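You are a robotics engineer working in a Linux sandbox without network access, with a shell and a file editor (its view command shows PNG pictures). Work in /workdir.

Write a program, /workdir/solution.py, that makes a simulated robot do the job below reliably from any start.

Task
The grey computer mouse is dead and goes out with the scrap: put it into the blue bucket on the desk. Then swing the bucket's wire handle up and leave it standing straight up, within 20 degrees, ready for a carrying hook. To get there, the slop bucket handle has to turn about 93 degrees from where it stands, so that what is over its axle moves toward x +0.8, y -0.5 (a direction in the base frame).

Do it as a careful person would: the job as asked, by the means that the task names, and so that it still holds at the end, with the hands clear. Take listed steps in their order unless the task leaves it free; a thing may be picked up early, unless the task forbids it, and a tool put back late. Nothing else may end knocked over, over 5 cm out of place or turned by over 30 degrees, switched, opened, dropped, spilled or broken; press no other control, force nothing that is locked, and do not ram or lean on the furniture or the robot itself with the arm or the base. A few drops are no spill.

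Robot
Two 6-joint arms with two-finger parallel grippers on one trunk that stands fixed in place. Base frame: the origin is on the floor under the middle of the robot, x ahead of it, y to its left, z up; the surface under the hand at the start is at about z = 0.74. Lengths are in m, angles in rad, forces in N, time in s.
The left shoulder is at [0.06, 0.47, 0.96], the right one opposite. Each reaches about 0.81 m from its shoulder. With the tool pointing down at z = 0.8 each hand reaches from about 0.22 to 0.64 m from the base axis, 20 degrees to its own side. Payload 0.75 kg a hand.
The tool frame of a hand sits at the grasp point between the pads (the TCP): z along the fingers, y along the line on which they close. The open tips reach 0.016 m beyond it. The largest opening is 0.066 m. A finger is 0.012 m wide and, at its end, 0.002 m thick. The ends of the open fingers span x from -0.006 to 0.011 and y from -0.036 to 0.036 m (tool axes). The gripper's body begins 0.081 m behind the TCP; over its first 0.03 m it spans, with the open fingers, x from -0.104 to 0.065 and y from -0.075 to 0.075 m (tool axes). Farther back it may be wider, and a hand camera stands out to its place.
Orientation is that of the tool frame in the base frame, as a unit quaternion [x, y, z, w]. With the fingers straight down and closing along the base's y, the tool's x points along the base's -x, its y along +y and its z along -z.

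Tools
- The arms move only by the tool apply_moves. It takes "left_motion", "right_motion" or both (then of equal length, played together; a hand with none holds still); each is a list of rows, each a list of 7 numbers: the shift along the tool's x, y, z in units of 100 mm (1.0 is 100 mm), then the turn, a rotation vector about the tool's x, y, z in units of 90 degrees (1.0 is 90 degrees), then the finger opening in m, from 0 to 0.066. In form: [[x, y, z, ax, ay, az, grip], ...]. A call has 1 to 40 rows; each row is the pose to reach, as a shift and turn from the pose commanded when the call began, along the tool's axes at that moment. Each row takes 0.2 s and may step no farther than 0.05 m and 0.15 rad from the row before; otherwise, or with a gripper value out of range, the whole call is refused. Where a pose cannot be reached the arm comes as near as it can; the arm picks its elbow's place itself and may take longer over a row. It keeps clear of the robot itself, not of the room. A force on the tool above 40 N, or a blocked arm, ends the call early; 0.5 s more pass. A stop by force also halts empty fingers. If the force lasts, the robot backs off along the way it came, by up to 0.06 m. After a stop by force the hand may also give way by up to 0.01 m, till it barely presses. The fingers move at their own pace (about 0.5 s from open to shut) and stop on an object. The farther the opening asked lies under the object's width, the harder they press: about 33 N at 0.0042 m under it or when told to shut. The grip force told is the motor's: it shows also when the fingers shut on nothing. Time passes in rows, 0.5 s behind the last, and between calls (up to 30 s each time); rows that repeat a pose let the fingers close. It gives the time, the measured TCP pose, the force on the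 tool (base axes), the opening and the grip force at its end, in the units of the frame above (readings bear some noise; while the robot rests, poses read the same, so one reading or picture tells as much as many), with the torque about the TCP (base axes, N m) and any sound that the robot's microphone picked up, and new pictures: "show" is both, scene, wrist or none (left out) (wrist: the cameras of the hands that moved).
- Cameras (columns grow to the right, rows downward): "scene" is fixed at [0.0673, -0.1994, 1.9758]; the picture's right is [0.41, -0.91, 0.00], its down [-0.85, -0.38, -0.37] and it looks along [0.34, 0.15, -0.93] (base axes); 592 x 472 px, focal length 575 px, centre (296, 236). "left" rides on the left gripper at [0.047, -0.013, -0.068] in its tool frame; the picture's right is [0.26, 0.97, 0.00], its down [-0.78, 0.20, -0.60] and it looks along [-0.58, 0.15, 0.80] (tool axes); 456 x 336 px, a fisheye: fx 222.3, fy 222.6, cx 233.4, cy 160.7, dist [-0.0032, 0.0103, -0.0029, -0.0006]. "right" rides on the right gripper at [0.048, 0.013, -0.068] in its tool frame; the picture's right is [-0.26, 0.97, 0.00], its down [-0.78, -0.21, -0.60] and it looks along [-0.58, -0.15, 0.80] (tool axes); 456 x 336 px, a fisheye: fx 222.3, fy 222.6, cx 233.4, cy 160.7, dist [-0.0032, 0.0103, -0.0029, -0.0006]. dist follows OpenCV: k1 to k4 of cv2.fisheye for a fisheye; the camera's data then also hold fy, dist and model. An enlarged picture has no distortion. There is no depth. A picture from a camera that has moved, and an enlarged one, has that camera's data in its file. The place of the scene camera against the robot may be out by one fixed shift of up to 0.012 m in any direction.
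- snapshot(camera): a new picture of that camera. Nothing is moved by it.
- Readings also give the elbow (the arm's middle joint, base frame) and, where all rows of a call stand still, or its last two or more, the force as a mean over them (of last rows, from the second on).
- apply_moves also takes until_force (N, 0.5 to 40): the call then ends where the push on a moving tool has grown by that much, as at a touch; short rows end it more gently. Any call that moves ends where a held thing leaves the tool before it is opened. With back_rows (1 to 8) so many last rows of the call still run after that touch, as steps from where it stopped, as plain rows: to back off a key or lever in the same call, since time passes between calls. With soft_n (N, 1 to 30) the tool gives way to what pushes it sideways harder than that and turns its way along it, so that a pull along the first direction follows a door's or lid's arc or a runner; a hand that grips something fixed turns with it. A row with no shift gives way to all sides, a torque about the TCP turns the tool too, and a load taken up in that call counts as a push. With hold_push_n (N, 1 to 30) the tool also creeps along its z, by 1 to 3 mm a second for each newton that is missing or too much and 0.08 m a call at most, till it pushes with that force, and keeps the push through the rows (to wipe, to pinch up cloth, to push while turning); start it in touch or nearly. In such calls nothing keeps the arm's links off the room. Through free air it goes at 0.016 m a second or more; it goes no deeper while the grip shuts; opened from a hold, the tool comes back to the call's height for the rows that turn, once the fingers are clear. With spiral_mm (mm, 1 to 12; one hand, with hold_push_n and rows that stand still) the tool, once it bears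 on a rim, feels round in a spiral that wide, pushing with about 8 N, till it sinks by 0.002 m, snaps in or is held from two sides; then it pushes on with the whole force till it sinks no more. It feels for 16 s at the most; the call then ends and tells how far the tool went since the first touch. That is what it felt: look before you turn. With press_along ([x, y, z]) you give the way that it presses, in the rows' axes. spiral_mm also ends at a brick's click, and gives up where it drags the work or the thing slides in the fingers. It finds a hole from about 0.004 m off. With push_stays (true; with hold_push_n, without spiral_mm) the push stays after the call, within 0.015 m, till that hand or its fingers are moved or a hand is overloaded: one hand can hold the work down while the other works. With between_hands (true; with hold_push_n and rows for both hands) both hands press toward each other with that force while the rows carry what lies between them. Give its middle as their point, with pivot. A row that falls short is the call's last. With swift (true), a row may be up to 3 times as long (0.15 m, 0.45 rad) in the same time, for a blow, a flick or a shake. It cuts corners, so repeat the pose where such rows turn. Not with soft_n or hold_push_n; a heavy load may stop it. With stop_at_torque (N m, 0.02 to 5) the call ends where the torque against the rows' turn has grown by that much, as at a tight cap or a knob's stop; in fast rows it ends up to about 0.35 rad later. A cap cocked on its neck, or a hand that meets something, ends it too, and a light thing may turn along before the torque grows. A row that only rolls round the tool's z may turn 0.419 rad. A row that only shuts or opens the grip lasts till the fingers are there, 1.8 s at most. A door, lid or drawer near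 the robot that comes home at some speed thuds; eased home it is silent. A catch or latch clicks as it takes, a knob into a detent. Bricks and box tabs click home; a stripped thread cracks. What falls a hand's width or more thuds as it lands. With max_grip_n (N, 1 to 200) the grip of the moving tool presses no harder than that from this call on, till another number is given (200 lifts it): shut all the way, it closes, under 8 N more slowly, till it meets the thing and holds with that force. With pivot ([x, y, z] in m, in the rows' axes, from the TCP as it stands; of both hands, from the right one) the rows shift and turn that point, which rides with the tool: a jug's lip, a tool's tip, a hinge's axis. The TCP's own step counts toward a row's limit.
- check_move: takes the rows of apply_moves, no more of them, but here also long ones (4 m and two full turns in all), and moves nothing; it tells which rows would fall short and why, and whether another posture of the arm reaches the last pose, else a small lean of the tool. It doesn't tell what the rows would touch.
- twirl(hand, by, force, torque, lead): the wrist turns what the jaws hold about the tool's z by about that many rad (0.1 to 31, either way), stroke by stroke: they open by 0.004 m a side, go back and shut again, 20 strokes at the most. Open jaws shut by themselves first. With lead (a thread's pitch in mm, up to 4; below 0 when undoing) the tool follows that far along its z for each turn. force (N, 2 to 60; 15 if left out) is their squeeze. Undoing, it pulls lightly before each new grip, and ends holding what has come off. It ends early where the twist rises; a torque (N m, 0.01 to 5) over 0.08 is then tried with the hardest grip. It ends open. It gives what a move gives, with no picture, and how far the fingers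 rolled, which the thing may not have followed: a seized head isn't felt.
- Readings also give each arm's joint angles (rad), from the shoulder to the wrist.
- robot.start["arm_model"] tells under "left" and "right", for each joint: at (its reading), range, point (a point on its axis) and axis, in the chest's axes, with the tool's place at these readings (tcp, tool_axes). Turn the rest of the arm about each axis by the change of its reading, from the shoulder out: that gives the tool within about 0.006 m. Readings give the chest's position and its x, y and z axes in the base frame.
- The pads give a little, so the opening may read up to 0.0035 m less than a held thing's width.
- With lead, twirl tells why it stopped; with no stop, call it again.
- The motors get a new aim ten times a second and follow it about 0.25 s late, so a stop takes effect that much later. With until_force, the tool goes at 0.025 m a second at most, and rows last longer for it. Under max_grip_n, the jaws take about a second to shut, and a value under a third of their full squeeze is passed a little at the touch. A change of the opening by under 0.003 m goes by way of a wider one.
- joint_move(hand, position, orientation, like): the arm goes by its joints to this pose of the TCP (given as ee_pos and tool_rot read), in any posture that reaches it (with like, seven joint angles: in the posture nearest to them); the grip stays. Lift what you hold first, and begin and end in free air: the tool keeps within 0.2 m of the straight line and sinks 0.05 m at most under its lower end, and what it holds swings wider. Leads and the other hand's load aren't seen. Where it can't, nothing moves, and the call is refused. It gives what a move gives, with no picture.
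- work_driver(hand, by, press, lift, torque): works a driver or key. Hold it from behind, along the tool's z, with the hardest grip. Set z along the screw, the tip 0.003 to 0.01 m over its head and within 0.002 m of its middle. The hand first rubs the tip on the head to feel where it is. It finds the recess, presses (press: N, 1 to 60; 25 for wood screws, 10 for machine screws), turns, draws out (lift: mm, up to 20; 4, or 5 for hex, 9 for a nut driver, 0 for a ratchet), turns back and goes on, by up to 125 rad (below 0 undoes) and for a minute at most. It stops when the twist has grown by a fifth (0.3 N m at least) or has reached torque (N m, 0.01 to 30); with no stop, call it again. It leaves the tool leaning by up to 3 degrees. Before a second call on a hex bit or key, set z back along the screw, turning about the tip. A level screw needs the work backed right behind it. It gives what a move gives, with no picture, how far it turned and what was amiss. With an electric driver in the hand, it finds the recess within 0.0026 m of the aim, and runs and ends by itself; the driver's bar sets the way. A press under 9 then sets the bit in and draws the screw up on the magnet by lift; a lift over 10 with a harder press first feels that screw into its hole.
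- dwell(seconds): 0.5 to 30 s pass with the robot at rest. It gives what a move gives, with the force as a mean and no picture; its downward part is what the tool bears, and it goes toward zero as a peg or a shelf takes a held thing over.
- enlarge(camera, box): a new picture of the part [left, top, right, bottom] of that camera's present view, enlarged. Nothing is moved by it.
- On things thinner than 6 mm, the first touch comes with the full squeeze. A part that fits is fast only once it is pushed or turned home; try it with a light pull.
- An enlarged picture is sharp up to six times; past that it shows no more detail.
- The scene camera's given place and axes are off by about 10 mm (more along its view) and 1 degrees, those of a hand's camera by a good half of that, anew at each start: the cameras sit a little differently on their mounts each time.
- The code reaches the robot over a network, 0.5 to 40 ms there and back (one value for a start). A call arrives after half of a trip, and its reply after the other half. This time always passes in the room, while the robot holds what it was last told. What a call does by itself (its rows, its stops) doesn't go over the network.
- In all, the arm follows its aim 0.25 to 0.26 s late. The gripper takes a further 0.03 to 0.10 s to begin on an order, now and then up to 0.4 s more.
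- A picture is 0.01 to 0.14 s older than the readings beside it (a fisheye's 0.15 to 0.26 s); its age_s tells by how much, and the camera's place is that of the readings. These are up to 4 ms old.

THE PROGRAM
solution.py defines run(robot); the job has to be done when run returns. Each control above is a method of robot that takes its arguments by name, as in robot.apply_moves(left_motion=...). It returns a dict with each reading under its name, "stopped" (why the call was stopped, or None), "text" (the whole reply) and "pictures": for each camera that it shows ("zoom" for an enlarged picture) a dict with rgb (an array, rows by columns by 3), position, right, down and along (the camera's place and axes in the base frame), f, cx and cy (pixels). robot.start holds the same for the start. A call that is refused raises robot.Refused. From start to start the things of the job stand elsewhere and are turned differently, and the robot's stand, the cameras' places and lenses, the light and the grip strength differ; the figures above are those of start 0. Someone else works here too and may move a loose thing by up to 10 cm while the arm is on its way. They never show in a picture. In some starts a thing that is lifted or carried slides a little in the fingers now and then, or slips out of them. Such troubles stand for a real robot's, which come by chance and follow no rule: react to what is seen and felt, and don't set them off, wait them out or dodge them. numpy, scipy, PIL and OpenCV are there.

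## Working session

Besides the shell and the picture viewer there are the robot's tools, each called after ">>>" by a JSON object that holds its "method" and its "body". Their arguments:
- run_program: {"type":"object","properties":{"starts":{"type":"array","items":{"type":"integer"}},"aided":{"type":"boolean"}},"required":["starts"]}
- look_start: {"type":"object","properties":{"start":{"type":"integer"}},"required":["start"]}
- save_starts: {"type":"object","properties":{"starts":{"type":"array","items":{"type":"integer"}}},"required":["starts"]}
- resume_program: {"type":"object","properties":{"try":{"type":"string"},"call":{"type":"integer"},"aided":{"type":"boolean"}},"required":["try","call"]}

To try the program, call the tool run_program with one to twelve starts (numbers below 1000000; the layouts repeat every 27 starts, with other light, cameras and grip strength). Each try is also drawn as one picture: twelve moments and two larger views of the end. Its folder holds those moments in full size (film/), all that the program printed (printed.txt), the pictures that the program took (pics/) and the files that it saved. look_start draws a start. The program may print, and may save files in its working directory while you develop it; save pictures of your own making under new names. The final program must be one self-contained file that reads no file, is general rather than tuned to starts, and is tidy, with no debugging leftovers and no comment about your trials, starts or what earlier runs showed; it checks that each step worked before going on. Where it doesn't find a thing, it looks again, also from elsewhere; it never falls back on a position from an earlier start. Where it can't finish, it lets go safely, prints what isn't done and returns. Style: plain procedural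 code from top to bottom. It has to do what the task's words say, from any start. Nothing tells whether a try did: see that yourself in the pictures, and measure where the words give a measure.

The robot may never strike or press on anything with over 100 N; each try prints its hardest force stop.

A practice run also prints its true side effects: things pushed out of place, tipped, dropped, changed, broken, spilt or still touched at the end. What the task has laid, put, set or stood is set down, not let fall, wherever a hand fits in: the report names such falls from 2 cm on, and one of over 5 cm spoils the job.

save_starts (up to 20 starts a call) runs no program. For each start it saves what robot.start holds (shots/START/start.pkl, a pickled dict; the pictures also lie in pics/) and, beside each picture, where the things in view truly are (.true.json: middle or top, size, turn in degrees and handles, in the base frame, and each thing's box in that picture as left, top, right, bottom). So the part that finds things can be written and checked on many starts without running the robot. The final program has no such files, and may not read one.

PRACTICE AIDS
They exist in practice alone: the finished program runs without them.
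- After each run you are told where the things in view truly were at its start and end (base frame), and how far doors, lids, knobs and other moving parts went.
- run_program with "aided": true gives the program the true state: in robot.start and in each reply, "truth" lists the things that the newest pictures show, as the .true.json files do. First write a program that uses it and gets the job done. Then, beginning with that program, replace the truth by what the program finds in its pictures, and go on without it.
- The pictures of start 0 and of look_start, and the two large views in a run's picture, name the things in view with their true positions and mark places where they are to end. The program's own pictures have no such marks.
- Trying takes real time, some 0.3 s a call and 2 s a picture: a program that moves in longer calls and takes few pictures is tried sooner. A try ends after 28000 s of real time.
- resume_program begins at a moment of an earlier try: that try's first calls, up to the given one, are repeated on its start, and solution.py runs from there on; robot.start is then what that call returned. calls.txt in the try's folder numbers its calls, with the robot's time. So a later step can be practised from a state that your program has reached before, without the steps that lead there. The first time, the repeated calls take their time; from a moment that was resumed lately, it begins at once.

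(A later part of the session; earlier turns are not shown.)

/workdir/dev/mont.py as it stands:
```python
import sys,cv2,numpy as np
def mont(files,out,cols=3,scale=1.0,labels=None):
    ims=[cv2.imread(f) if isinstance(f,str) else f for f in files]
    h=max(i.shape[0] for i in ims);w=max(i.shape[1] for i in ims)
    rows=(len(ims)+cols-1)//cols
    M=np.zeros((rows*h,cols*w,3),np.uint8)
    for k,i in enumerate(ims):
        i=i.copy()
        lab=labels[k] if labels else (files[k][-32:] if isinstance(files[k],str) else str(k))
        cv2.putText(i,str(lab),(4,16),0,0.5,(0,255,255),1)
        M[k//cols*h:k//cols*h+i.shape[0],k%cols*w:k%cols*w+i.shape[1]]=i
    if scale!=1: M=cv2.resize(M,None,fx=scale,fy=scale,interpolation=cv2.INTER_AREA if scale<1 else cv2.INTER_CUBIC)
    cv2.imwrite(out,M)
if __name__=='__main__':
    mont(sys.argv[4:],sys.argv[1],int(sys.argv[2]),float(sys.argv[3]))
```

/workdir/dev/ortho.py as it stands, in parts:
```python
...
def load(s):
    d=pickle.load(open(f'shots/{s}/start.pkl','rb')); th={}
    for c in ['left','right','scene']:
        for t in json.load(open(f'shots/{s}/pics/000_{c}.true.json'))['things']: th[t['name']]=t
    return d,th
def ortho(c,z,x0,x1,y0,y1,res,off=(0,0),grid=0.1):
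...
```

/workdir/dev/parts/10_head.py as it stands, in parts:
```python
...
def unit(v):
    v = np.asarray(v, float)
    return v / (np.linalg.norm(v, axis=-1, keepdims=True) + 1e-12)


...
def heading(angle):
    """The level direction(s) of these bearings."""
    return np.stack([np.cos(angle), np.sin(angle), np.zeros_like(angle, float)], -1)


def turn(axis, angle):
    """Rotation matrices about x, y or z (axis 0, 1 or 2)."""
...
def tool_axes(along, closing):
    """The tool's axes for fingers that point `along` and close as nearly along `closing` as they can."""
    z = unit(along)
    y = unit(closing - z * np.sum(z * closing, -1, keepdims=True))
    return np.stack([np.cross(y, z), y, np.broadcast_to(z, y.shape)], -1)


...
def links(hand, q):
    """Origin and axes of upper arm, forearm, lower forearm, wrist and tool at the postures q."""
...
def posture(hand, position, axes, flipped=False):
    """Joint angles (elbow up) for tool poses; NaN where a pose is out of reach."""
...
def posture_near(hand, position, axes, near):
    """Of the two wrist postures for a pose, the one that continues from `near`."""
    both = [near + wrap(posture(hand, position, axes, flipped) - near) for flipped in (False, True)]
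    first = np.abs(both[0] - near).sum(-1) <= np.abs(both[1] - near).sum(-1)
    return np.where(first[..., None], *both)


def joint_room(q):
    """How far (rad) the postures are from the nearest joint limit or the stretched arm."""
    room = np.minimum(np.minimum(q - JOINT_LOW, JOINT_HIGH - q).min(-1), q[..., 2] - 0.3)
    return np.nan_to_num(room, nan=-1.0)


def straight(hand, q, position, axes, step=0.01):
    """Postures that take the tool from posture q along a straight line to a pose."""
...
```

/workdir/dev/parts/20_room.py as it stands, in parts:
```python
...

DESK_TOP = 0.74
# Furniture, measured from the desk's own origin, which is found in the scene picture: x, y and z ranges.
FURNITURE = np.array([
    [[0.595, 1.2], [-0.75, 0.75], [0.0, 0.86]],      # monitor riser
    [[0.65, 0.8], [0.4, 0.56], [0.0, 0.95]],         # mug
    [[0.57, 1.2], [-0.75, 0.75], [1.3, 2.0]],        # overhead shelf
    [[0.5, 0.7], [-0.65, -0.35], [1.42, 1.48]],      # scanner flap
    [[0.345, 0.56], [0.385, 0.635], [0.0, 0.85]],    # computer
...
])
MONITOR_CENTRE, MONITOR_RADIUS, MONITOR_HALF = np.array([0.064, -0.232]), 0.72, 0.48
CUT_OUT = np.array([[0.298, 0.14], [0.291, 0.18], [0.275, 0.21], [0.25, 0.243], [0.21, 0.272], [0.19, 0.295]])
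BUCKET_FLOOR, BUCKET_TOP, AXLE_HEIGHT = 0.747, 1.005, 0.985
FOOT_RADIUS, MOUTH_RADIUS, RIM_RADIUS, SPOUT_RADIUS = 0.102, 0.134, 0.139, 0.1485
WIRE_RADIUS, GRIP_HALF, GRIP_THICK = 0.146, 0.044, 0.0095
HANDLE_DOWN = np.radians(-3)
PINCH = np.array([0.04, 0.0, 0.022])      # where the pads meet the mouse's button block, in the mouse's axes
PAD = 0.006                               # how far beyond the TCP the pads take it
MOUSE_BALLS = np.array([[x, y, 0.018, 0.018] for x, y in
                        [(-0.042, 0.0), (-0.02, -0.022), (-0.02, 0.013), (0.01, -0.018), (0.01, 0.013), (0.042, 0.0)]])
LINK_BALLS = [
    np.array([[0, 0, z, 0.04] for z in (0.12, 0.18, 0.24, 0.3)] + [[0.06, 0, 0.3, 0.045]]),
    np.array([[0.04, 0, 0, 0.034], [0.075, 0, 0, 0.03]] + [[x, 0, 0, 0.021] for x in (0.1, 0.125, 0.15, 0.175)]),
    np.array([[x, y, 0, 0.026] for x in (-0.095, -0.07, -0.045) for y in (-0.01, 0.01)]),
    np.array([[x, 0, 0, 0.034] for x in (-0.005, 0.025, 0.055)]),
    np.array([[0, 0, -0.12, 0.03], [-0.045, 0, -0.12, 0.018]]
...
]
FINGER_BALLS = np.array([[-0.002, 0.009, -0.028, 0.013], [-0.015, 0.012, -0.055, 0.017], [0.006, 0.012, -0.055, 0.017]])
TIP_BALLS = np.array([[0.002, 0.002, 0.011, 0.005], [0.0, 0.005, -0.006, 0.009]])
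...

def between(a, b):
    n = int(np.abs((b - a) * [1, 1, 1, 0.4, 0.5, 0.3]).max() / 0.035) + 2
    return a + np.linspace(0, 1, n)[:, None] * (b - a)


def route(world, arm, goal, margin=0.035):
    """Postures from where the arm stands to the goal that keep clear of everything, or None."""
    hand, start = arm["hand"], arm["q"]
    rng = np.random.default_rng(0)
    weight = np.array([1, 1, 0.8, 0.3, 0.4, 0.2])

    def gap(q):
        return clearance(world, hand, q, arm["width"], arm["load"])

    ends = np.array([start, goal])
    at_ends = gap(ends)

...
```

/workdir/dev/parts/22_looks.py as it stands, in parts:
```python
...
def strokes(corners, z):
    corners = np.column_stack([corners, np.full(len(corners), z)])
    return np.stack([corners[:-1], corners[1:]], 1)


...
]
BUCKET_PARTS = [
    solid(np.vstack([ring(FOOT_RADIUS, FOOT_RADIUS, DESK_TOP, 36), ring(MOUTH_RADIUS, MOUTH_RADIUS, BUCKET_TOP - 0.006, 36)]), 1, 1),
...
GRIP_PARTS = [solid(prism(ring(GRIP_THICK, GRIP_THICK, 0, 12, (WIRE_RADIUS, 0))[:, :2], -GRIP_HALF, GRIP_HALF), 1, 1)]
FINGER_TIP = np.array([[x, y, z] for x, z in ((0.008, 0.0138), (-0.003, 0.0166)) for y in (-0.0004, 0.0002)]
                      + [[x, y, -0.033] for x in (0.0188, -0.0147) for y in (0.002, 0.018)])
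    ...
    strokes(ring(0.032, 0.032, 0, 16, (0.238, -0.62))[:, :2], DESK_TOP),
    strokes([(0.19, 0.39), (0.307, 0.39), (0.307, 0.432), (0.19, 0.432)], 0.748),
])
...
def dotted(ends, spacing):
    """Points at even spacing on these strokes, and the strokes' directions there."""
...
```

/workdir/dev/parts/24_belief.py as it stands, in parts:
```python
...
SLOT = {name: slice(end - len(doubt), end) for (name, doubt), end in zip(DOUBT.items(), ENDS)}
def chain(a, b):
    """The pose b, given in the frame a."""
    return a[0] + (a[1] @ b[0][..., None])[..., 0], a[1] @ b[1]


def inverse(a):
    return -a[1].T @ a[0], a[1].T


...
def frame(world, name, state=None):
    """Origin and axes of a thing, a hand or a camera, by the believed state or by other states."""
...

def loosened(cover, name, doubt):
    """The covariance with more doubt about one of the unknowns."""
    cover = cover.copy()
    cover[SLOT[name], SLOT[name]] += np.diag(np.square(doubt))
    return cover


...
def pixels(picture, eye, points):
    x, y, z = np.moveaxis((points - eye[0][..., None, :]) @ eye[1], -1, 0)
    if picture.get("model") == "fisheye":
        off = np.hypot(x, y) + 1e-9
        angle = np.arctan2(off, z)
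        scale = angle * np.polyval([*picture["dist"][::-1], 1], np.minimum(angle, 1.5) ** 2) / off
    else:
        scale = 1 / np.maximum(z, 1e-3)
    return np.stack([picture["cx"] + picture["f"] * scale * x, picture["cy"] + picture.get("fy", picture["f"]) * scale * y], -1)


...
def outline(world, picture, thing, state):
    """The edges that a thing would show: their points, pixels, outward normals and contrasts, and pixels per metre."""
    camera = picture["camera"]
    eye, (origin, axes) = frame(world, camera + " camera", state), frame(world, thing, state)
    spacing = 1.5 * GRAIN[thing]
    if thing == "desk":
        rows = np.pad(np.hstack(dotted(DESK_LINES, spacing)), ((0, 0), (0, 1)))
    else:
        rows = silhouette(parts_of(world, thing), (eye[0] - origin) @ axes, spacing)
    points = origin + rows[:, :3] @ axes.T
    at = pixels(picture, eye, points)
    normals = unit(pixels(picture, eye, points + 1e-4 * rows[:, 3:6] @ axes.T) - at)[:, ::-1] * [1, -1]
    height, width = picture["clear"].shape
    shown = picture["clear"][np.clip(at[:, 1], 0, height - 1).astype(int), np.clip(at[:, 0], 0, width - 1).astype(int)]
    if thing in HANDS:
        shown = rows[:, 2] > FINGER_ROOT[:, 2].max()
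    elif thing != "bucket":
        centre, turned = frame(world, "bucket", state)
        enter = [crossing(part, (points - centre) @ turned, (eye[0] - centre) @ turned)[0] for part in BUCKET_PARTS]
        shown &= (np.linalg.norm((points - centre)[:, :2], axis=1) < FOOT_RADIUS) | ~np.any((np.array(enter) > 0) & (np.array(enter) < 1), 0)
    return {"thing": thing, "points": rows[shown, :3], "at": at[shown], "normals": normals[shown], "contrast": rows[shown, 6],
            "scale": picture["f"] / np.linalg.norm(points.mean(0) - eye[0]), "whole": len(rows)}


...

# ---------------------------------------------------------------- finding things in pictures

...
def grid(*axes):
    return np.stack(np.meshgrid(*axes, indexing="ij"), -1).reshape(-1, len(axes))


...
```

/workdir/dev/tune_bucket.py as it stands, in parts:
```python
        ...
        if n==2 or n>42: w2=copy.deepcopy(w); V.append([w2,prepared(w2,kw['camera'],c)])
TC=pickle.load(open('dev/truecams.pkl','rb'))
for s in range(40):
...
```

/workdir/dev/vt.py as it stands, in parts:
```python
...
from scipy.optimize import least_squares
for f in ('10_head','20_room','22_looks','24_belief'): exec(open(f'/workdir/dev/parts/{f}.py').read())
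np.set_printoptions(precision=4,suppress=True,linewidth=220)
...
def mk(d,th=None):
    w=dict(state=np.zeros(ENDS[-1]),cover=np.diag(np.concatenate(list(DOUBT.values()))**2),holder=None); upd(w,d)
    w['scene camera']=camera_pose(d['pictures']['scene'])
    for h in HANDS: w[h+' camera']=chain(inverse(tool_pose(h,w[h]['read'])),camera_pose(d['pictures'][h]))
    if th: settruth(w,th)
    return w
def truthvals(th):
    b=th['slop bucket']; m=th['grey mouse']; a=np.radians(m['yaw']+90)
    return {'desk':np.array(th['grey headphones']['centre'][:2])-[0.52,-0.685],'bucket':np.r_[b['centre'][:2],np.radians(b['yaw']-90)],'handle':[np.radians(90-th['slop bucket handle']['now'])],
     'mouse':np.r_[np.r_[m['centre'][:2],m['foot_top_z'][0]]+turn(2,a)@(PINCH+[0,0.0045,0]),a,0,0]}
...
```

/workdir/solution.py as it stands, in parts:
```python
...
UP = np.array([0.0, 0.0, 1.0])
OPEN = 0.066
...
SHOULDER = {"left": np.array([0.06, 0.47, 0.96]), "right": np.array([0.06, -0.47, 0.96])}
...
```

View /workdir/dev/m1.png

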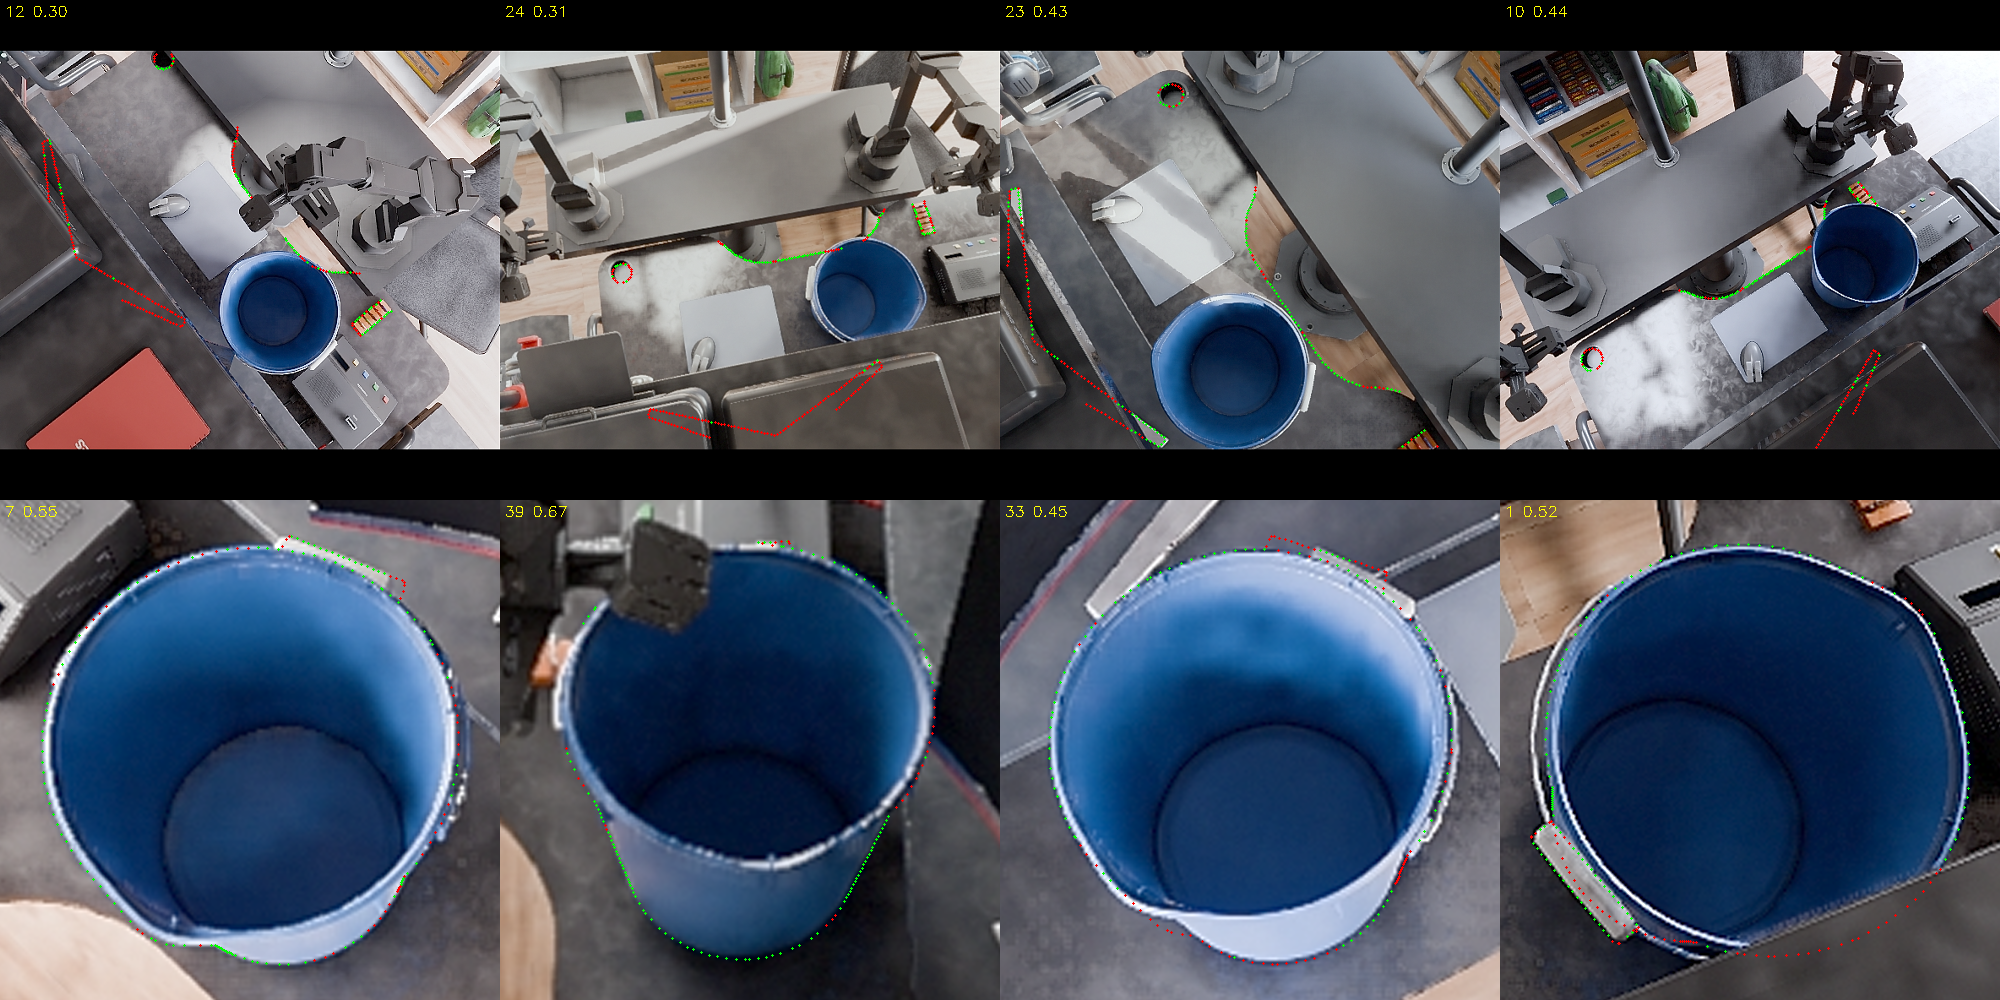

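```bash
cd /workdir
python3 - <<'E'
import sys; sys.path.insert(0,'dev')
from ortho import *
from mont import mont
TC=pickle.load(open('dev/truecams.pkl','rb'))
cams=[]
for s in range(40):
    d,th=load(s); cams.append((dict(TC[s][0],rgb=d['pictures']['scene']['rgb']),th))
ims=[];lab=[]
for z,x0,x1,y0,y1 in ((0.74,0.1,0.7,-0.85,-0.45),(0.83,0.1,0.7,0.3,0.7),(1.34,0.3,0.9,-.2,.2),(1.38,0.3,0.9,-.2,.2)):
    st=[]
    for c,th in cams:
        off=np.array(th['grey headphones']['centre'][:2])-[0.52,-0.685]
        im=ortho(c,z,x0,x1,y0,y1,0.002,off,grid=0).astype(np.float32); im[im.sum(2)==0]=np.nan; st.append(im)
    im=np.nan_to_num(np.nanmedian(st,0)).astype(np.uint8)
    im=cv2.resize(im,None,fx=2,fy=2,interpolation=cv2.INTER_CUBIC)
    for x in np.arange(x0,x1,0.05):
        for y in np.arange(y0,y1,0.05):
            cv2.circle(im,(int(round((y1-y)/0.001)),int(round((x1-x)/0.001))),1,(0,255,0),-1)
            cv2.putText(im,'%.2f'%y,(int((y1-y)/0.001)-14,595),0,0.35,(0,255,255))
        cv2.putText(im,'%.2f'%x,(0,int((x1-x)/0.001)+4),0,0.35,(0,255,255))
    ims.append(im);lab.append(z)
mont(ims,'dev/m1.png',4,1,lab)
for s in range(27):
    th=cams[s][1]; off=np.array(th['grey headphones']['centre'][:2])-[0.52,-0.685]; b=th['slop bucket']
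    print(s,off.round(2),'mouse',th['grey mouse']['centre'][:2],'bucket',b['centre'][:2],int((b['yaw']-90+180)%360-180),'dist %.2f'%np.hypot(b['centre'][0]-.06,b['centre'][1]-.47))
E
```

```text
0 [0. 0.] mouse [0.488, -0.402] bucket [0.457, 0.096] 148 dist 0.55
1 [0. 0.] mouse [0.548, -0.402] bucket [0.477, 0.128] -74 dist 0.54
2 [0.  0.1] mouse [0.542, -0.302] bucket [0.46, 0.124] 104 dist 0.53
3 [0.  0.1] mouse [0.54, -0.302] bucket [0.465, 0.178] 64 dist 0.50
4 [0.  0.1] mouse [0.55, -0.302] bucket [0.462, 0.189] 178 dist 0.49
5 [0.  0.1] mouse [0.51, -0.324] bucket [0.422, 0.085] 87 dist 0.53
6 [0.   0.05] mouse [0.556, -0.352] bucket [0.468, 0.095] -60 dist 0.55
7 [0.   0.05] mouse [0.541, -0.352] bucket [0.435, 0.165] 22 dist 0.48
8 [0.  0.2] mouse [0.553, -0.202] bucket [0.483, 0.277] -9 dist 0.46
9 [0.  0.1] mouse [0.51, -0.33] bucket [0.433, 0.125] -108 dist 0.51
10 [0.  0.1] mouse [0.51, -0.111] bucket [0.444, 0.285] 90 dist 0.43
11 [0. 0.] mouse [0.547, -0.402] bucket [0.463, 0.089] -157 dist 0.55
12 [-0.05  0.25] mouse [0.46, 0.032] bucket [0.413, 0.466] 96 dist 0.35
13 [0. 0.] mouse [0.537, -0.402] bucket [0.461, 0.122] 49 dist 0.53
14 [0.  0.2] mouse [0.486, -0.202] bucket [0.441, 0.266] -51 dist 0.43
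15 [0.  0.1] mouse [0.481, -0.302] bucket [0.443, 0.152] 174 dist 0.50
16 [0.   0.05] mouse [0.51, -0.335] bucket [0.474, 0.119] -45 dist 0.54
17 [0. 0.] mouse [0.541, -0.402] bucket [0.474, 0.104] -154 dist 0.55
18 [0. 0.] mouse [0.553, -0.402] bucket [0.46, 0.085] -114 dist 0.56
19 [0.  0.1] mouse [0.51, -0.33] bucket [0.419, 0.119] 104 dist 0.50
20 [0.  0.1] mouse [0.48, -0.302] bucket [0.465, 0.134] -108 dist 0.53
21 [0.   0.05] mouse [0.553, -0.352] bucket [0.438, 0.107] 136 dist 0.52
22 [0. 0.] mouse [0.484, -0.402] bucket [0.444, 0.073] 43 dist 0.55
23 [0.   0.05] mouse [0.51, -0.377] bucket [0.477, 0.099] 134 dist 0.56
24 [0.  0.2] mouse [0.555, -0.202] bucket [0.483, 0.268] -110 dist 0.47
25 [0. 0.] mouse [0.479, -0.402] bucket [0.459, 0.029] -178 dist 0.59
26 [0.  0.2] mouse [0.554, -0.202] bucket [0.432, 0.297] 1 dist 0.41<stdin>:14: RuntimeWarning: All-NaN slice encountered
```

View /workdir/dev/m1.png

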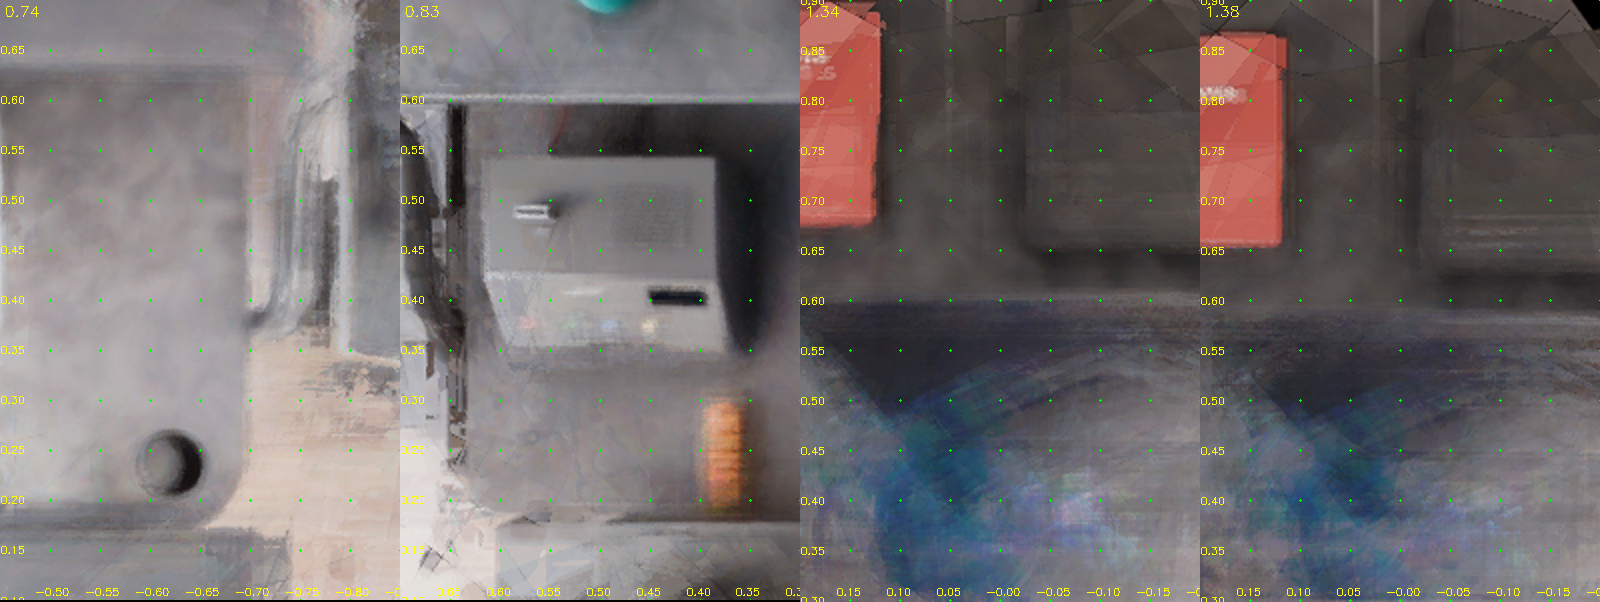

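```bash
cd /workdir && python3 - <<'E'
p='dev/parts/20_room.py'; s=open(p).read()
s=s.replace("    [[0.595, 1.2], [-0.75, 0.75], [0.0, 0.86]],      # monitor riser\n","    [[0.597, 1.2], [-0.75, 0.75], [0.815, 0.842]],   # monitor riser\n    [[0.66, 1.2], [-0.7, 0.11], [0.0, 0.87]],        # monitor foot\n")
a=s.index('FINGER_BALLS = '); b=s.index('def between')
head=s[:a]+'''FINGER_BALLS = np.array([[-0.002, 0.009, -0.028, 0.013], [-0.015, 0.012, -0.055, 0.017], [0.006, 0.012, -0.055, 0.017],
                         [0.002, 0.002, 0.011, 0.005], [0.0, 0.005, -0.006, 0.009]])
LINK_ENDS = np.cumsum([len(balls) for balls in LINK_BALLS])


def arm_balls(hand, q, opening=OPEN, load=None):
    """Centres and radii of balls that fill the arm, its fingers and a held mouse at the postures q."""
    finger = FINGER_BALLS + [0, opening / 2, 0, 0]
    on_tool = [LINK_BALLS[4], finger, finger * [1, -1, 1, 1]]
    if load is not None:
        on_tool.append(np.column_stack([load[0] + MOUSE_BALLS[:, :3] @ load[1].T, MOUSE_BALLS[:, 3]]))
    balls = LINK_BALLS[:4] + [np.vstack(on_tool)]
    centres = [p[..., None, :] + b[:, :3] @ np.swapaxes(r, -1, -2) for (p, r), b in zip(links(hand, q), balls)]
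    return np.concatenate(centres, -2), np.concatenate(balls)[:, 3]


'''
tail='''# ---------------------------------------------------------------- keeping clear

def within(world, thing, points):
    """The points' x, y and z in a thing's own frame."""
    origin, axes = frame(world, thing)
    return np.moveaxis((points - origin) @ axes, -1, 0)


def furniture_distance(world, points):
    x, y, z = within(world, "desk", points)
    off = y - MONITOR_CENTRE[1]
    screen = np.maximum(MONITOR_RADIUS - np.hypot(x - MONITOR_CENTRE[0], np.clip(off, -MONITOR_HALF, MONITOR_HALF)), 0.6 - x)
    square = np.maximum(screen, 0) ** 2 + np.maximum(np.abs(off) - MONITOR_HALF, 0) ** 2
    for box in FURNITURE:
        square = np.minimum(square, sum((v - np.clip(v, low, high)) ** 2 for v, (low, high) in zip((x, y, z), box)))
    return np.minimum(np.sqrt(square), np.hypot(np.maximum(points[..., 0] - BEAM_FRONT, 0), np.maximum(z - BEAM_TOP, 0)))


def desk_distance(world, points):
    return points[..., 2] - DESK_TOP


def bucket_distance(world, points):
    x, y, z = within(world, "bucket", points)
    r, wall = np.hypot(x, y), np.interp(z, [DESK_TOP, BUCKET_TOP], [FOOT_RADIUS, MOUTH_RADIUS]) - 0.002
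    lip = np.hypot(r - (RIM_RADIUS - 0.005), z - (BUCKET_TOP - 0.005)) - 0.005
    return np.minimum(np.hypot(r - wall, np.maximum(z - BUCKET_TOP, 0)) - 0.003, lip)


def handle_distance(world, points):
    out, along, across = within(world, "handle", points)
    wire = np.hypot(np.hypot(np.maximum(out, 0), along) - WIRE_RADIUS, np.hypot(across, np.minimum(out, 0))) - WIRE_THICK
    grip = np.hypot(np.hypot(out - WIRE_RADIUS, across), np.maximum(np.abs(along) - GRIP_HALF + GRIP_THICK, 0))
    return np.minimum(wire, grip - GRIP_THICK)


def ball_distance(points, centres, radii):
    square = np.sum(points ** 2, -1)[..., None] - 2 * points @ centres.T + np.sum(centres ** 2, -1)
    return (np.sqrt(np.abs(square)) - radii).min(-1)


def mouse_distance(world, points):
    origin, axes = frame(world, "mouse")
    return ball_distance(points, origin + MOUSE_BALLS[:, :3] @ axes.T, MOUSE_BALLS[:, 3])


OBSTACLES = {"furniture": furniture_distance, "desk": desk_distance, "bucket": bucket_distance,
             "handle": handle_distance, "mouse": mouse_distance}


def clearance(world, hand, q, load=None, touch=(), skip=()):
    """The least gap (m) round the arm at the postures q, or -1 where it cannot stand so.

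    The fingers and their load may touch what `touch` names; what `skip` names is left out."""
    fit = joint_room(q - joint_error(world, hand)) > 0.06
    gap = np.full(fit.shape, -1.0)
    points, radii = arm_balls(hand, q[fit], OPEN, load)
    other = other_hand(hand)
    centres, sizes = arm_balls(other, joints(world, other))
    d = ball_distance(points, centres[::3], sizes[::3] + 0.035)
    for name, distance in OBSTACLES.items():
        if name not in skip and not (name == "mouse" and load):
            some = slice(LINK_ENDS[4] if name in touch else None)
            d[:, some] = np.minimum(d[:, some], distance(world, points[:, some]))
    inner, outer = slice(0, LINK_ENDS[1], 2), slice(LINK_ENDS[3], None)
    own = (np.linalg.norm(points[:, outer, None] - points[:, None, inner], axis=-1) - radii[inner]).min(-1)
    foot = np.linalg.norm(points[:, outer] - SHOULDER[hand] + 0.06 * UP, axis=-1) - 0.11
    d[:, outer] = np.minimum(d[:, outer], np.minimum(own, foot))
    gap[fit] = (d - radii).min(-1)
    return gap


'''+s[b:]
tail=tail.replace('def route(world, arm, goal, margin=0.035):','def route(world, hand, goal, margin=0.035):').replace('    hand, start = arm["hand"], arm["q"]\n','    start, load = joints(world, hand), load_of(world, hand)\n').replace('clearance(world, hand, q, arm["width"], arm["load"])','clearance(world, hand, q, load)')
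head=head.replace("WIRE_RADIUS, GRIP_HALF, GRIP_THICK = 0.146, 0.044, 0.0095","WIRE_RADIUS, WIRE_THICK, GRIP_HALF, GRIP_THICK = 0.146, 0.002, 0.044, 0.0095").replace("DESK_TOP = 0.74\n","DESK_TOP = 0.74\nBEAM_FRONT, BEAM_TOP = 0.19, 0.835    # the beam that the arms stand on\n")
open(p,'w').write(head); open('dev/parts/26_clear.py','w').write(tail)

p='dev/parts/22_looks.py'; s=open(p).read()
s=s.replace("    strokes([(0.19, 0.39)","    *[strokes(np.array([(0.172, 0.64), (0.188, 0.678), (0.23, 0.695), (0.55, 0.695)]) * [1, side], DESK_TOP) for side in (1, -1)],\n    strokes([(0.19, 0.39)")
s=s.replace("FINGER_TIP = ","WIRE = strokes(WIRE_RADIUS * heading(np.linspace(-1.5, 1.5, 41))[:, :2], 0.0)\nFINGER_TIP = ",1)
s+='''def wire_outline(eye, spacing):
    points, along = dotted(WIRE[np.abs(WIRE[:, :, 1]).min(1) > GRIP_HALF], 2 * spacing)
    aside = WIRE_THICK * unit(np.cross(along, points - eye))
    return np.vstack([np.column_stack([points + side * aside, side * along, np.zeros(len(points))]) for side in (1, -1)])


'''
open(p,'w').write(s)

p='dev/parts/24_belief.py'; s=open(p).read()
s=s.replace('''    points = origin + rows[:, :3] @ axes.T
''','''    if thing == "handle":
        rows = np.vstack([rows, wire_outline((eye[0] - origin) @ axes, spacing)])
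    points = origin + rows[:, :3] @ axes.T
''')
s=s.replace('''def loosened(''','''def other_hand(hand):
    return HANDS[hand == "left"]


def joint_error(world, hand):
    return world["state"][SLOT[hand]] + world["state"][SLOT[hand + " play"]]


def joints(world, hand):
    """The angles at which an arm's joints are believed to stand."""
    return world[hand]["read"] + joint_error(world, hand)


def load_of(world, hand):
    """The mouse's pose in the tool frame, if that hand holds it."""
    return chain(inverse(frame(world, hand)), frame(world, "mouse")) if world["holder"] == hand else None


def loosened(''')
s=s.replace('''    if picture.get("model") == "fisheye":
        clear &=''','''    if camera == "scene":
        shelf = SHELF_FRONT + frame(world, "desk")[0][0]
        for slab in (grid([shelf, shelf + 0.4], [-0.8, 1.0], [SHELF_TOP]), grid([-0.1, BEAM_FRONT], [-0.6, 0.6], [BEAM_TOP])):
            cv2.fillConvexPoly(clear, cv2.convexHull(pixels(picture, eye, slab).astype(np.int32)), 0)
    else:
        clear &=''')
open(p,'w').write(s)
p='dev/parts/20_room.py'; s=open(p).read()
s=s.replace("MONITOR_CENTRE, MONITOR_RADIUS","SHELF_FRONT, SHELF_TOP = 0.6, 1.34\nMONITOR_CENTRE, MONITOR_RADIUS",1); open(p,'w').write(s)
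E
cat > dev/parts/28_plan.py <<'E'
# ---------------------------------------------------------------- planning

PARKED = {"left": np.array([0.5, -0.7, 1.9, 0.0, 1.7, 0.0]), "right": np.array([-0.4, -0.7, 1.9, 0.0, 1.7, 0.0])}
MOUSE_SEAT = DESK_TOP + 0.0015    # between the bare desk and the top of the mouse pad


def optimum(worth, centre, spread, first=1500, rounds=5, count=200):
    """The best worth and values that a narrowing random search finds within centre +- spread."""
    rng = np.random.default_rng(1)
    best, width = np.zeros((1, len(centre))), 1.0
    for n in [first] + [count] * rounds:
        trials = best[rng.integers(len(best), size=n)] + width * rng.uniform(-1, 1, (n, len(centre)))
        trials = np.vstack([best, np.clip(trials, -1, 1)])
        worths = np.nan_to_num(worth(centre + trials * spread), nan=-9.0)
        best, width = trials[np.argsort(-worths)[:8]], min(0.55 * width, 0.4)
    return worths.max(), centre + best[0] * spread


def ease(q):
    """A small cost (m of clearance) for postures near a joint's limit or with the wrist stretched straight."""
    return 0.06 * np.minimum(joint_room(q) - 0.3, 0) + 0.05 * np.minimum(np.abs(q[..., 4]) - 0.35, 0)


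def hold(tilt, side):
    """The tool's pose in the mouse's frame for a pinch of its buttons; a tilt above 0 leans the hand beyond the nose."""
    axes = turn(1, tilt) @ tool_axes(-UP, np.multiply.outer(np.where(side > 0, 1, -1), [0.0, 1.0, 0.0]))
    return PINCH - PAD * axes[..., 2], axes


def backed(pose, by):
    return pose[0] - by * pose[1][..., 2], pose[1]


def pinch_worth(world, hand, mouse, tilt, side):
    """How freely a hand comes to this hold on a mouse that lies so."""
    pose = chain(mouse, hold(tilt, side))
    q = np.array([posture(hand, *backed(pose, by)) for by in (0.0, 0.07)])
    gap = clearance(world, hand, q, touch=["desk"], skip=["mouse"])
    return (np.minimum(gap, 0.035) + ease(q)).min(0) - 0.004 * np.abs(q[1] - q[0]).max(-1)


def bucket_postures(world, load, v, height):
    """The left arm's postures that hold the mouse over the bucket's floor; v is its shift, yaw, roll and pitch."""
    centre = frame(world, "bucket")[0]
    way = SHOULDER["left"] - centre
    axes = turn(2, np.arctan2(way[1], way[0]) + v[..., 2]) @ turn(0, v[..., 3]) @ turn(1, v[..., 4])
    lowest = (axes[..., 2, :] @ MOUSE_SKIN.T).min(-1)
    origin = centre + np.stack([v[..., 0], v[..., 1], height - lowest], -1)
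    return posture("left", *chain((origin, axes), inverse(load)))


def floor_pose(world, load, **effort):
    """How well, and how, a held mouse can be laid on the bucket's floor: clear of the wall and as flat as may be."""
    def worth(v):
        q = bucket_postures(world, load, v, BUCKET_FLOOR - 0.006)
        gap = clearance(world, "left", q, load, touch=["desk"])
        return np.minimum(gap, 0.02) + 0.3 * ease(q) - 0.008 * v[:, 4] ** 2 - 0.03 * v[:, 3] ** 2

    return optimum(worth, np.array([0, 0, 0, 0, -0.3]), np.array([0.05, 0.05, np.pi, 0.25, 1.0]), **effort)


def plan_entry(world):
    """The left arm's postures from above the rim down to the floor, with the mouse as it is held now."""
    load = load_of(world, "left")
    v = floor_pose(world, load, first=6000, rounds=7)[1]
    heights = np.linspace(BUCKET_FLOOR - 0.006, BUCKET_TOP + 0.04, 16)
    path = [bucket_postures(world, load, v, heights[0])]
    for height in heights[1:]:
        def worth(trials):
            q = bucket_postures(world, load, trials, height)
            gap = clearance(world, "left", np.array([q, (q + path[-1]) / 2]), load, touch=["desk"]).min(0)
            return np.minimum(gap, 0.035) + 0.3 * ease(q) - 0.03 * np.sum((q - path[-1]) ** 2, -1)

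        v = optimum(worth, v, np.array([0.015, 0.015, 0.1, 0.08, 0.15]), first=100, rounds=2, count=60)[1]
        path.append(bucket_postures(world, load, v, height))
    return np.array(path[::-1])


def desk_under(world, points):
    """How far these points are from the desk's front edge."""
    x, y, _ = within(world, "desk", points)
    return np.minimum(x - np.interp(np.abs(y), CUT_OUT[:, 1], CUT_OUT[:, 0]), 0.55 - np.abs(y))


def plan_pick(world):
    """Hand, tilt and side for the next pick, and where to set the mouse down; no place if it can go into the bucket.

    Only the left arm reaches the bucket's floor, and best with the mouse's nose toward it."""
    mouse = frame(world, "mouse")
    tilts = np.radians([-45, -25, 0, 25, 45])
    into = {side: [floor_pose(world, inverse(hold(tilt, side)), rounds=4, count=100)[0] for tilt in tilts] for side in (-1, 1)}

    def left_worth(pose, tilt, side):
        entry = np.where(side > 0, np.interp(tilt, tilts, into[1]) - 0.002, np.interp(tilt, tilts, into[-1]))
        return pinch_worth(world, "left", pose, tilt, side) + 1.5 * (entry - 0.02) - 0.004 * tilt ** 2

    def spot(v):
        return v[..., 2:4] @ np.eye(2, 3) + MOUSE_SEAT * UP, turn(2, v[..., 4])

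    direct, v = optimum(lambda v: left_worth(mouse, v[:, 0], v[:, 1]), np.zeros(2), np.array([0.85, 1]), first=200, rounds=1)
    plans = [(direct + 0.012, "left", *v, None)]
    for hand in HANDS:
        def worth(v):
            first = pinch_worth(world, hand, mouse, v[:, 0], v[:, 1]) - 0.004 * v[:, 0] ** 2
            v = np.where(first[:, None] > 0, v, np.nan)
            pose = spot(v)
            balls = pose[0][:, None] + MOUSE_BALLS[:, :3] @ np.swapaxes(pose[1], 1, 2)
            lying = np.min([desk_under(world, balls), bucket_distance(world, balls) - 0.02, furniture_distance(world, balls) - 0.02], (0, 2))
            worths = np.array([first, pinch_worth(world, hand, pose, v[:, 0], v[:, 1]), np.minimum(lying, 0.035),
                               left_worth(pose, v[:, 5], -1)])
            return 0.7 * worths.min(0) + 0.3 * worths.mean(0)

        best, v = optimum(worth, np.array([0, 0, 0.38, 0.0, 2.2, 0.45]), np.array([0.85, 1, 0.14, 0.3, 0.8, 0.4]), first=8000, rounds=7)
        plans.append((best, hand, v[0], v[1], spot(v)))
    return max(plans, key=lambda plan: plan[0])


def lifting_axes(world, lift, v):
    """At a lift from the side where the handle lies: the wire's axes (outward, along, onward) and the tool's.

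    v tells where on the wire the fingers are (0 at the grip), and their swing, tilt and twist there."""
    bearing = world["state"][SLOT["bucket"]][2] + world["handle side"]
    wire = turn(2, bearing) @ turn(1, -lift) @ turn(2, v[..., 0])
    return wire, wire @ turn(2, v[..., 1]) @ turn(1, v[..., 2]) @ turn(0, v[..., 3]) @ tool_axes([-1.0, 0.0, 0.0], UP)


def scoop_pose(world, v, radius, height):
    """The tool's pose with the inner corner of the lower fingertip at this distance from the bucket's axis and this height."""
    wire, axes = lifting_axes(world, 0.0, v)
    inward = np.sum(axes[..., 0] * wire[..., 0], -1) < -0.25
    corner = np.where(inward[..., None], FINGER_TIP[0], FINGER_TIP[2]) - np.multiply.outer(np.sign(np.cos(v[..., 3])), [0, OPEN / 2, 0])
    return chain((frame(world, "bucket")[0] + radius * wire[..., 0] + height * UP, axes), (-corner, np.eye(3)))


def pushing_pose(world, lift, v, slack=0.0):
    """The tool's pose with the handle at this lift lying on the lower finger, or that much clear of it."""
    wire, axes = lifting_axes(world, lift, v)
    thick = np.interp(np.abs(v[..., 0]), [0.3, 0.38], [GRIP_THICK, WIRE_THICK])
    seat = np.stack([0.0025 + 0 * thick, np.sign(np.cos(v[..., 3])) * (thick + slack - OPEN / 2), 0.015 - 0.022 / np.cos(v[..., 1]) ** 0.7], -1)
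    return chain((frame(world, "handle")[0] + WIRE_RADIUS * wire[..., 0], axes), (-seat, np.eye(3)))


def sweep_poses(world, v, last):
    """From where the handle has cleared the rim to the last lift; the hand turns from its low stance to its high one."""
    first = np.arcsin(0.35 / np.maximum(np.cos(v[..., 0]), 0.45))
    return [pushing_pose(world, first + t * (last - first), v[..., :4] + t * (v[..., 4:] - v[..., :4])) for t in np.linspace(0, 1, 6)]


def postures_along(hand, poses, q):
    path = []
    for pose in poses:
        q = posture_near(hand, *pose, q)
        path.append(q)
    return np.array(path)


def plan_lift(world):
    """The hand, its first posture and its stances, low and high, for swinging the handle up."""
    plans = []
    for hand, flipped, twist in [(h, f, t) for h in HANDS for f in (False, True) for t in (0, np.pi)]:
        def postures(v):
            under = scoop_pose(world, v[..., :4], RIM_RADIUS, SCOOP_HEIGHT)
            sweep = sweep_poses(world, v, np.pi / 2)
            poses = [backed(under, 0.05), under, *sweep, backed(sweep[-1], 0.05)]
            return postures_along(hand, poses, posture(hand, *poses[0], flipped))

        def worth(v):
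            q = postures(v)
            q[:, joint_room(q).min(0) < 0.06] = np.nan
            gap = clearance(world, hand, q, touch=["bucket"], skip=["handle", "mouse"])
            awkward = (v - centre) ** 2 @ [0.004, 0.008, 0.03, 0.05, 0.008, 0.005, 0.012, 0.02]
            on_wire = np.interp(np.abs(v[:, 0]), [0.0, 0.18, 0.24, 0.3], [0.003, 0.0, 0.0, 0.014])
            return (np.minimum(gap, 0.03) + 0.6 * ease(q)).min(0) - awkward - on_wire - 0.002 * np.sum(np.diff(q, axis=0) ** 2, (0, 2))

        centre = np.array([0, 0, 0, twist] * 2)
        best, v = optimum(worth, centre, np.array([1.15, 1.05, 0.55, 0.3, 0.9, 1.1, 0.8, 0.5]), first=1500, rounds=6, count=120)
        plans.append((best, hand, postures(v)[0], v))
    return max(plans, key=lambda plan: plan[0])


E
sed -i 's/^BUCKET_PARTS = \[/MOUSE_SKIN = np.unique(np.vstack([part["ends"][:, 0] for part in MOUSE_PARTS]), axis=0)\nBUCKET_PARTS = [/' dev/parts/22_looks.py
sed -i 's/^MOUSE_SEAT = /SCOOP_HEIGHT = 0.955              # where a fingertip passes under the lying handle\nMOUSE_SEAT = /' dev/parts/28_plan.py
sed -i "s/'24_belief')/'24_belief','26_clear','28_plan')/; /^def joints/d" dev/vt.py
cat > dev/t4.py <<'E'
exec(open('dev/vt.py').read())
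np.set_printoptions(precision=2)
for s in eval(sys.argv[1]):
    d,th=load(s); w=mk(d,th); w['handle side']=0
    for h in HANDS: w[h]['read']=PARKED[h]
    t=time.time(); b,hand,tilt,side,spot=plan_pick(w); t1=time.time()
    out=[s,'pick %.3f'%b,hand,round(np.degrees(tilt)),int(np.sign(side))]+([spot[0][:2],round(np.degrees(np.arctan2(spot[1][1,0],spot[1][0,0])))] if spot else ['direct'])
    b,hand,q,v=plan_lift(w); out+=['| lift %.3f'%b,hand,np.degrees(v).round().astype(int),q,'%.1f %.1fs'%(t1-t,time.time()-t1)]
    print(*out,flush=True)
E
export OMP_NUM_THREADS=1 OPENBLAS_NUM_THREADS=1; (python3 dev/t4.py "range(0,14)" > /tmp/a.txt 2>&1 & python3 dev/t4.py "range(14,27)" > /tmp/b.txt 2>&1; wait); cat /tmp/a.txt /tmp/b.txt
```

```text
0 pick 0.030 right -35 1 [ 0.36 -0.11] 147 | lift 0.020 right [ 13  45   1 183  14  38  -2 181] [ 1.52  0.75  1.37 -1.86  1.15  0.55] 1.6 1.4s
1 pick 0.011 right -48 -1 [ 0.36 -0.12] 128 | lift 0.020 right [-12   1  -1  -4 -43  -7  18   1] [ 0.41  0.7   1.43  1.73  1.31 -0.51] 1.0 1.3s
2 pick 0.015 right -46 -1 [ 0.36 -0.11] 139 | lift 0.023 left [ -7 -11  -2 183  20  11  12 180] [ 0.14  0.46  1.87 -1.41  1.7   0.72] 1.2 1.3s
3 pick 0.016 right -45 -1 [ 0.38 -0.09] 139 | lift 0.023 left [10 32 -4  1 13  8 25  0] [ 0.25  0.38  1.95  1.6  -1.5   0.74] 1.1 1.0s
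4 pick 0.010 right -49 -1 [ 0.36 -0.07] 130 | lift 0.025 left [ 13   8  -8   2 -10 -12  11   0] [-1.52  0.37  1.91  1.28  1.7  -0.78] 1.1 1.3s
5 pick 0.025 right -38 1 [ 0.35 -0.15] 146 | lift 0.024 left [-10  12   2 180  20  -4  18 179] [ 0.04  0.48  1.91 -1.54  1.64  0.82] 1.4 1.1s
6 pick -8.988 left 0 0 direct | lift 0.022 right [-11  -7   8   9 -32  -9  19  -3] [ 0.33  0.89  1.21  1.75  1.55 -0.7 ] 0.9 1.2s
7 pick 0.015 right -46 -1 [ 0.37 -0.13] 126 | lift 0.012 left [38 17 -2  0  5 17  4  1] [ 0.14  0.76  1.3  -1.36  1.88 -2.61] 1.1 0.9s
8 pick 0.007 right -49 -1 [ 0.35 -0.06] 114 | lift -0.007 left [ 65  45  -3  -3  47  -4 -30  16] [ 0.39  0.66  1.47 -1.43  1.71 -2.51] 1.0 0.9s
9 pick 0.032 right -36 -1 [ 0.36 -0.1 ] 148 | lift 0.021 left [-12 -43  -2   5  -4 -38  12   7] [-1.47  0.89  1.02  1.46  1.75 -0.45] 1.2 1.1s
10 pick 0.029 right -33 -1 [ 0.35 -0.  ] 93 | lift 0.027 left [-11  12  -6 177   6  11   7 176] [ 0.48  0.55  1.62 -1.2   1.89  0.73] 1.2 0.9s
11 pick 0.011 right -48 -1 [ 0.37 -0.11] 149 | lift 0.027 left [-11  -1  -3   0 -16  -4  10  -4] [-1.56  0.58  1.63  1.43  1.68 -0.65] 1.0 1.2s
12 pick 0.042 left -33 -1 direct | lift 0.026 left [ 10  15  -7 180  18  -9   9 183] [ 1.09  0.39  1.88 -1.11  1.88  0.81] 1.1 0.9s
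13 pick 0.018 right -45 -1 [ 0.37 -0.11] 139 | lift 0.022 left [ 12  18  -7 -10   9  32   6 -19] [ 0.06  0.73  1.26 -1.35  1.75 -2.51] 1.0 0.9s
14 pick 0.034 right -16 1 [ 0.36 -0.04] 121 | lift 0.006 left [-58 -30 -10   1  -6 -13  -1  -2] [-1.28  0.75  1.18  1.24  1.9  -0.47] 1.5 1.2s
15 pick 0.033 right -23 -1 [ 0.37 -0.08] 152 | lift 0.025 left [13 11 -7  1 -9 -4 16  1] [-1.58  0.41  1.84  1.27  1.73 -0.74] 1.5 1.4s
16 pick 0.032 right -36 -1 [ 0.38 -0.09] 147 | lift 0.018 right [-13 -40   3 181 -21 -36  30 184] [0.42 0.75 1.4  1.94 1.14 2.46] 1.2 0.9s
17 pick 0.015 right -46 -1 [ 0.37 -0.1 ] 144 | lift 0.027 left [-10   3  -2   1 -17  -3   7  -5] [-1.51  0.67  1.47  1.4   1.78 -0.61] 1.2 1.3s
18 pick 0.007 right -49 -1 [ 0.37 -0.14] 140 | lift 0.023 left [-14 -39  -3   6  -8 -20  12   9] [-1.46  0.93  0.94  1.48  1.67 -0.41] 1.0 1.2s
19 pick 0.031 right -35 -1 [ 0.35 -0.12] 146 | lift 0.024 left [-13 -14   0 184   4  12  18 181] [ 0.11  0.51  1.81 -1.33  1.81  0.72] 1.3 1.4s
20 pick 0.033 right -17 1 [ 0.36 -0.09] 141 | lift 0.023 left [-13 -37  -2 188 -12  -5   9 185] [-1.42  0.91  0.99  1.46  1.77  2.65] 1.4 0.9s
21 pick 0.007 right -49 -1 [ 0.37 -0.13] 144 | lift 0.020 left [12 23 -5  4  6 16 26  3] [-1.57  0.05  2.49  1.65  1.41 -1.04] 0.9 1.4s
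22 pick 0.025 right -25 1 [ 0.36 -0.16] 140 | lift 0.019 left [ 14  36   1 -13  30  25  19   1] [-0.03  0.59  1.68  1.51 -1.53  0.93] 1.3 0.9s
23 pick 0.031 right -39 1 [ 0.37 -0.1 ] 145 | lift 0.018 left [-12 -22  -2 188 -11  -1  35 178] [ 0.03  0.22  2.29 -1.66  1.46  0.8 ] 1.2 1.3s
24 pick -8.988 left 0 0 direct | lift 0.023 left [-13 -23  -9  -6 -28 -13   7  -7] [-1.28  0.63  1.42  1.29  1.76 -0.43] 0.8 0.9s
25 pick 0.012 right -19 1 [ 0.36 -0.2 ] 133 | lift 0.024 left [ 12  -4   0   8 -11 -23  11   2] [-1.57  0.76  1.33  1.48  1.72 -0.67] 1.2 1.2s
26 pick 0.006 right -49 -1 [ 0.37 -0.05] 87 | lift 0.004 left [ 57  31  -7 185   1   8 -18 172] [ 0.41  0.68  1.36 -1.25  1.88  0.46] 0.9 0.8s
```

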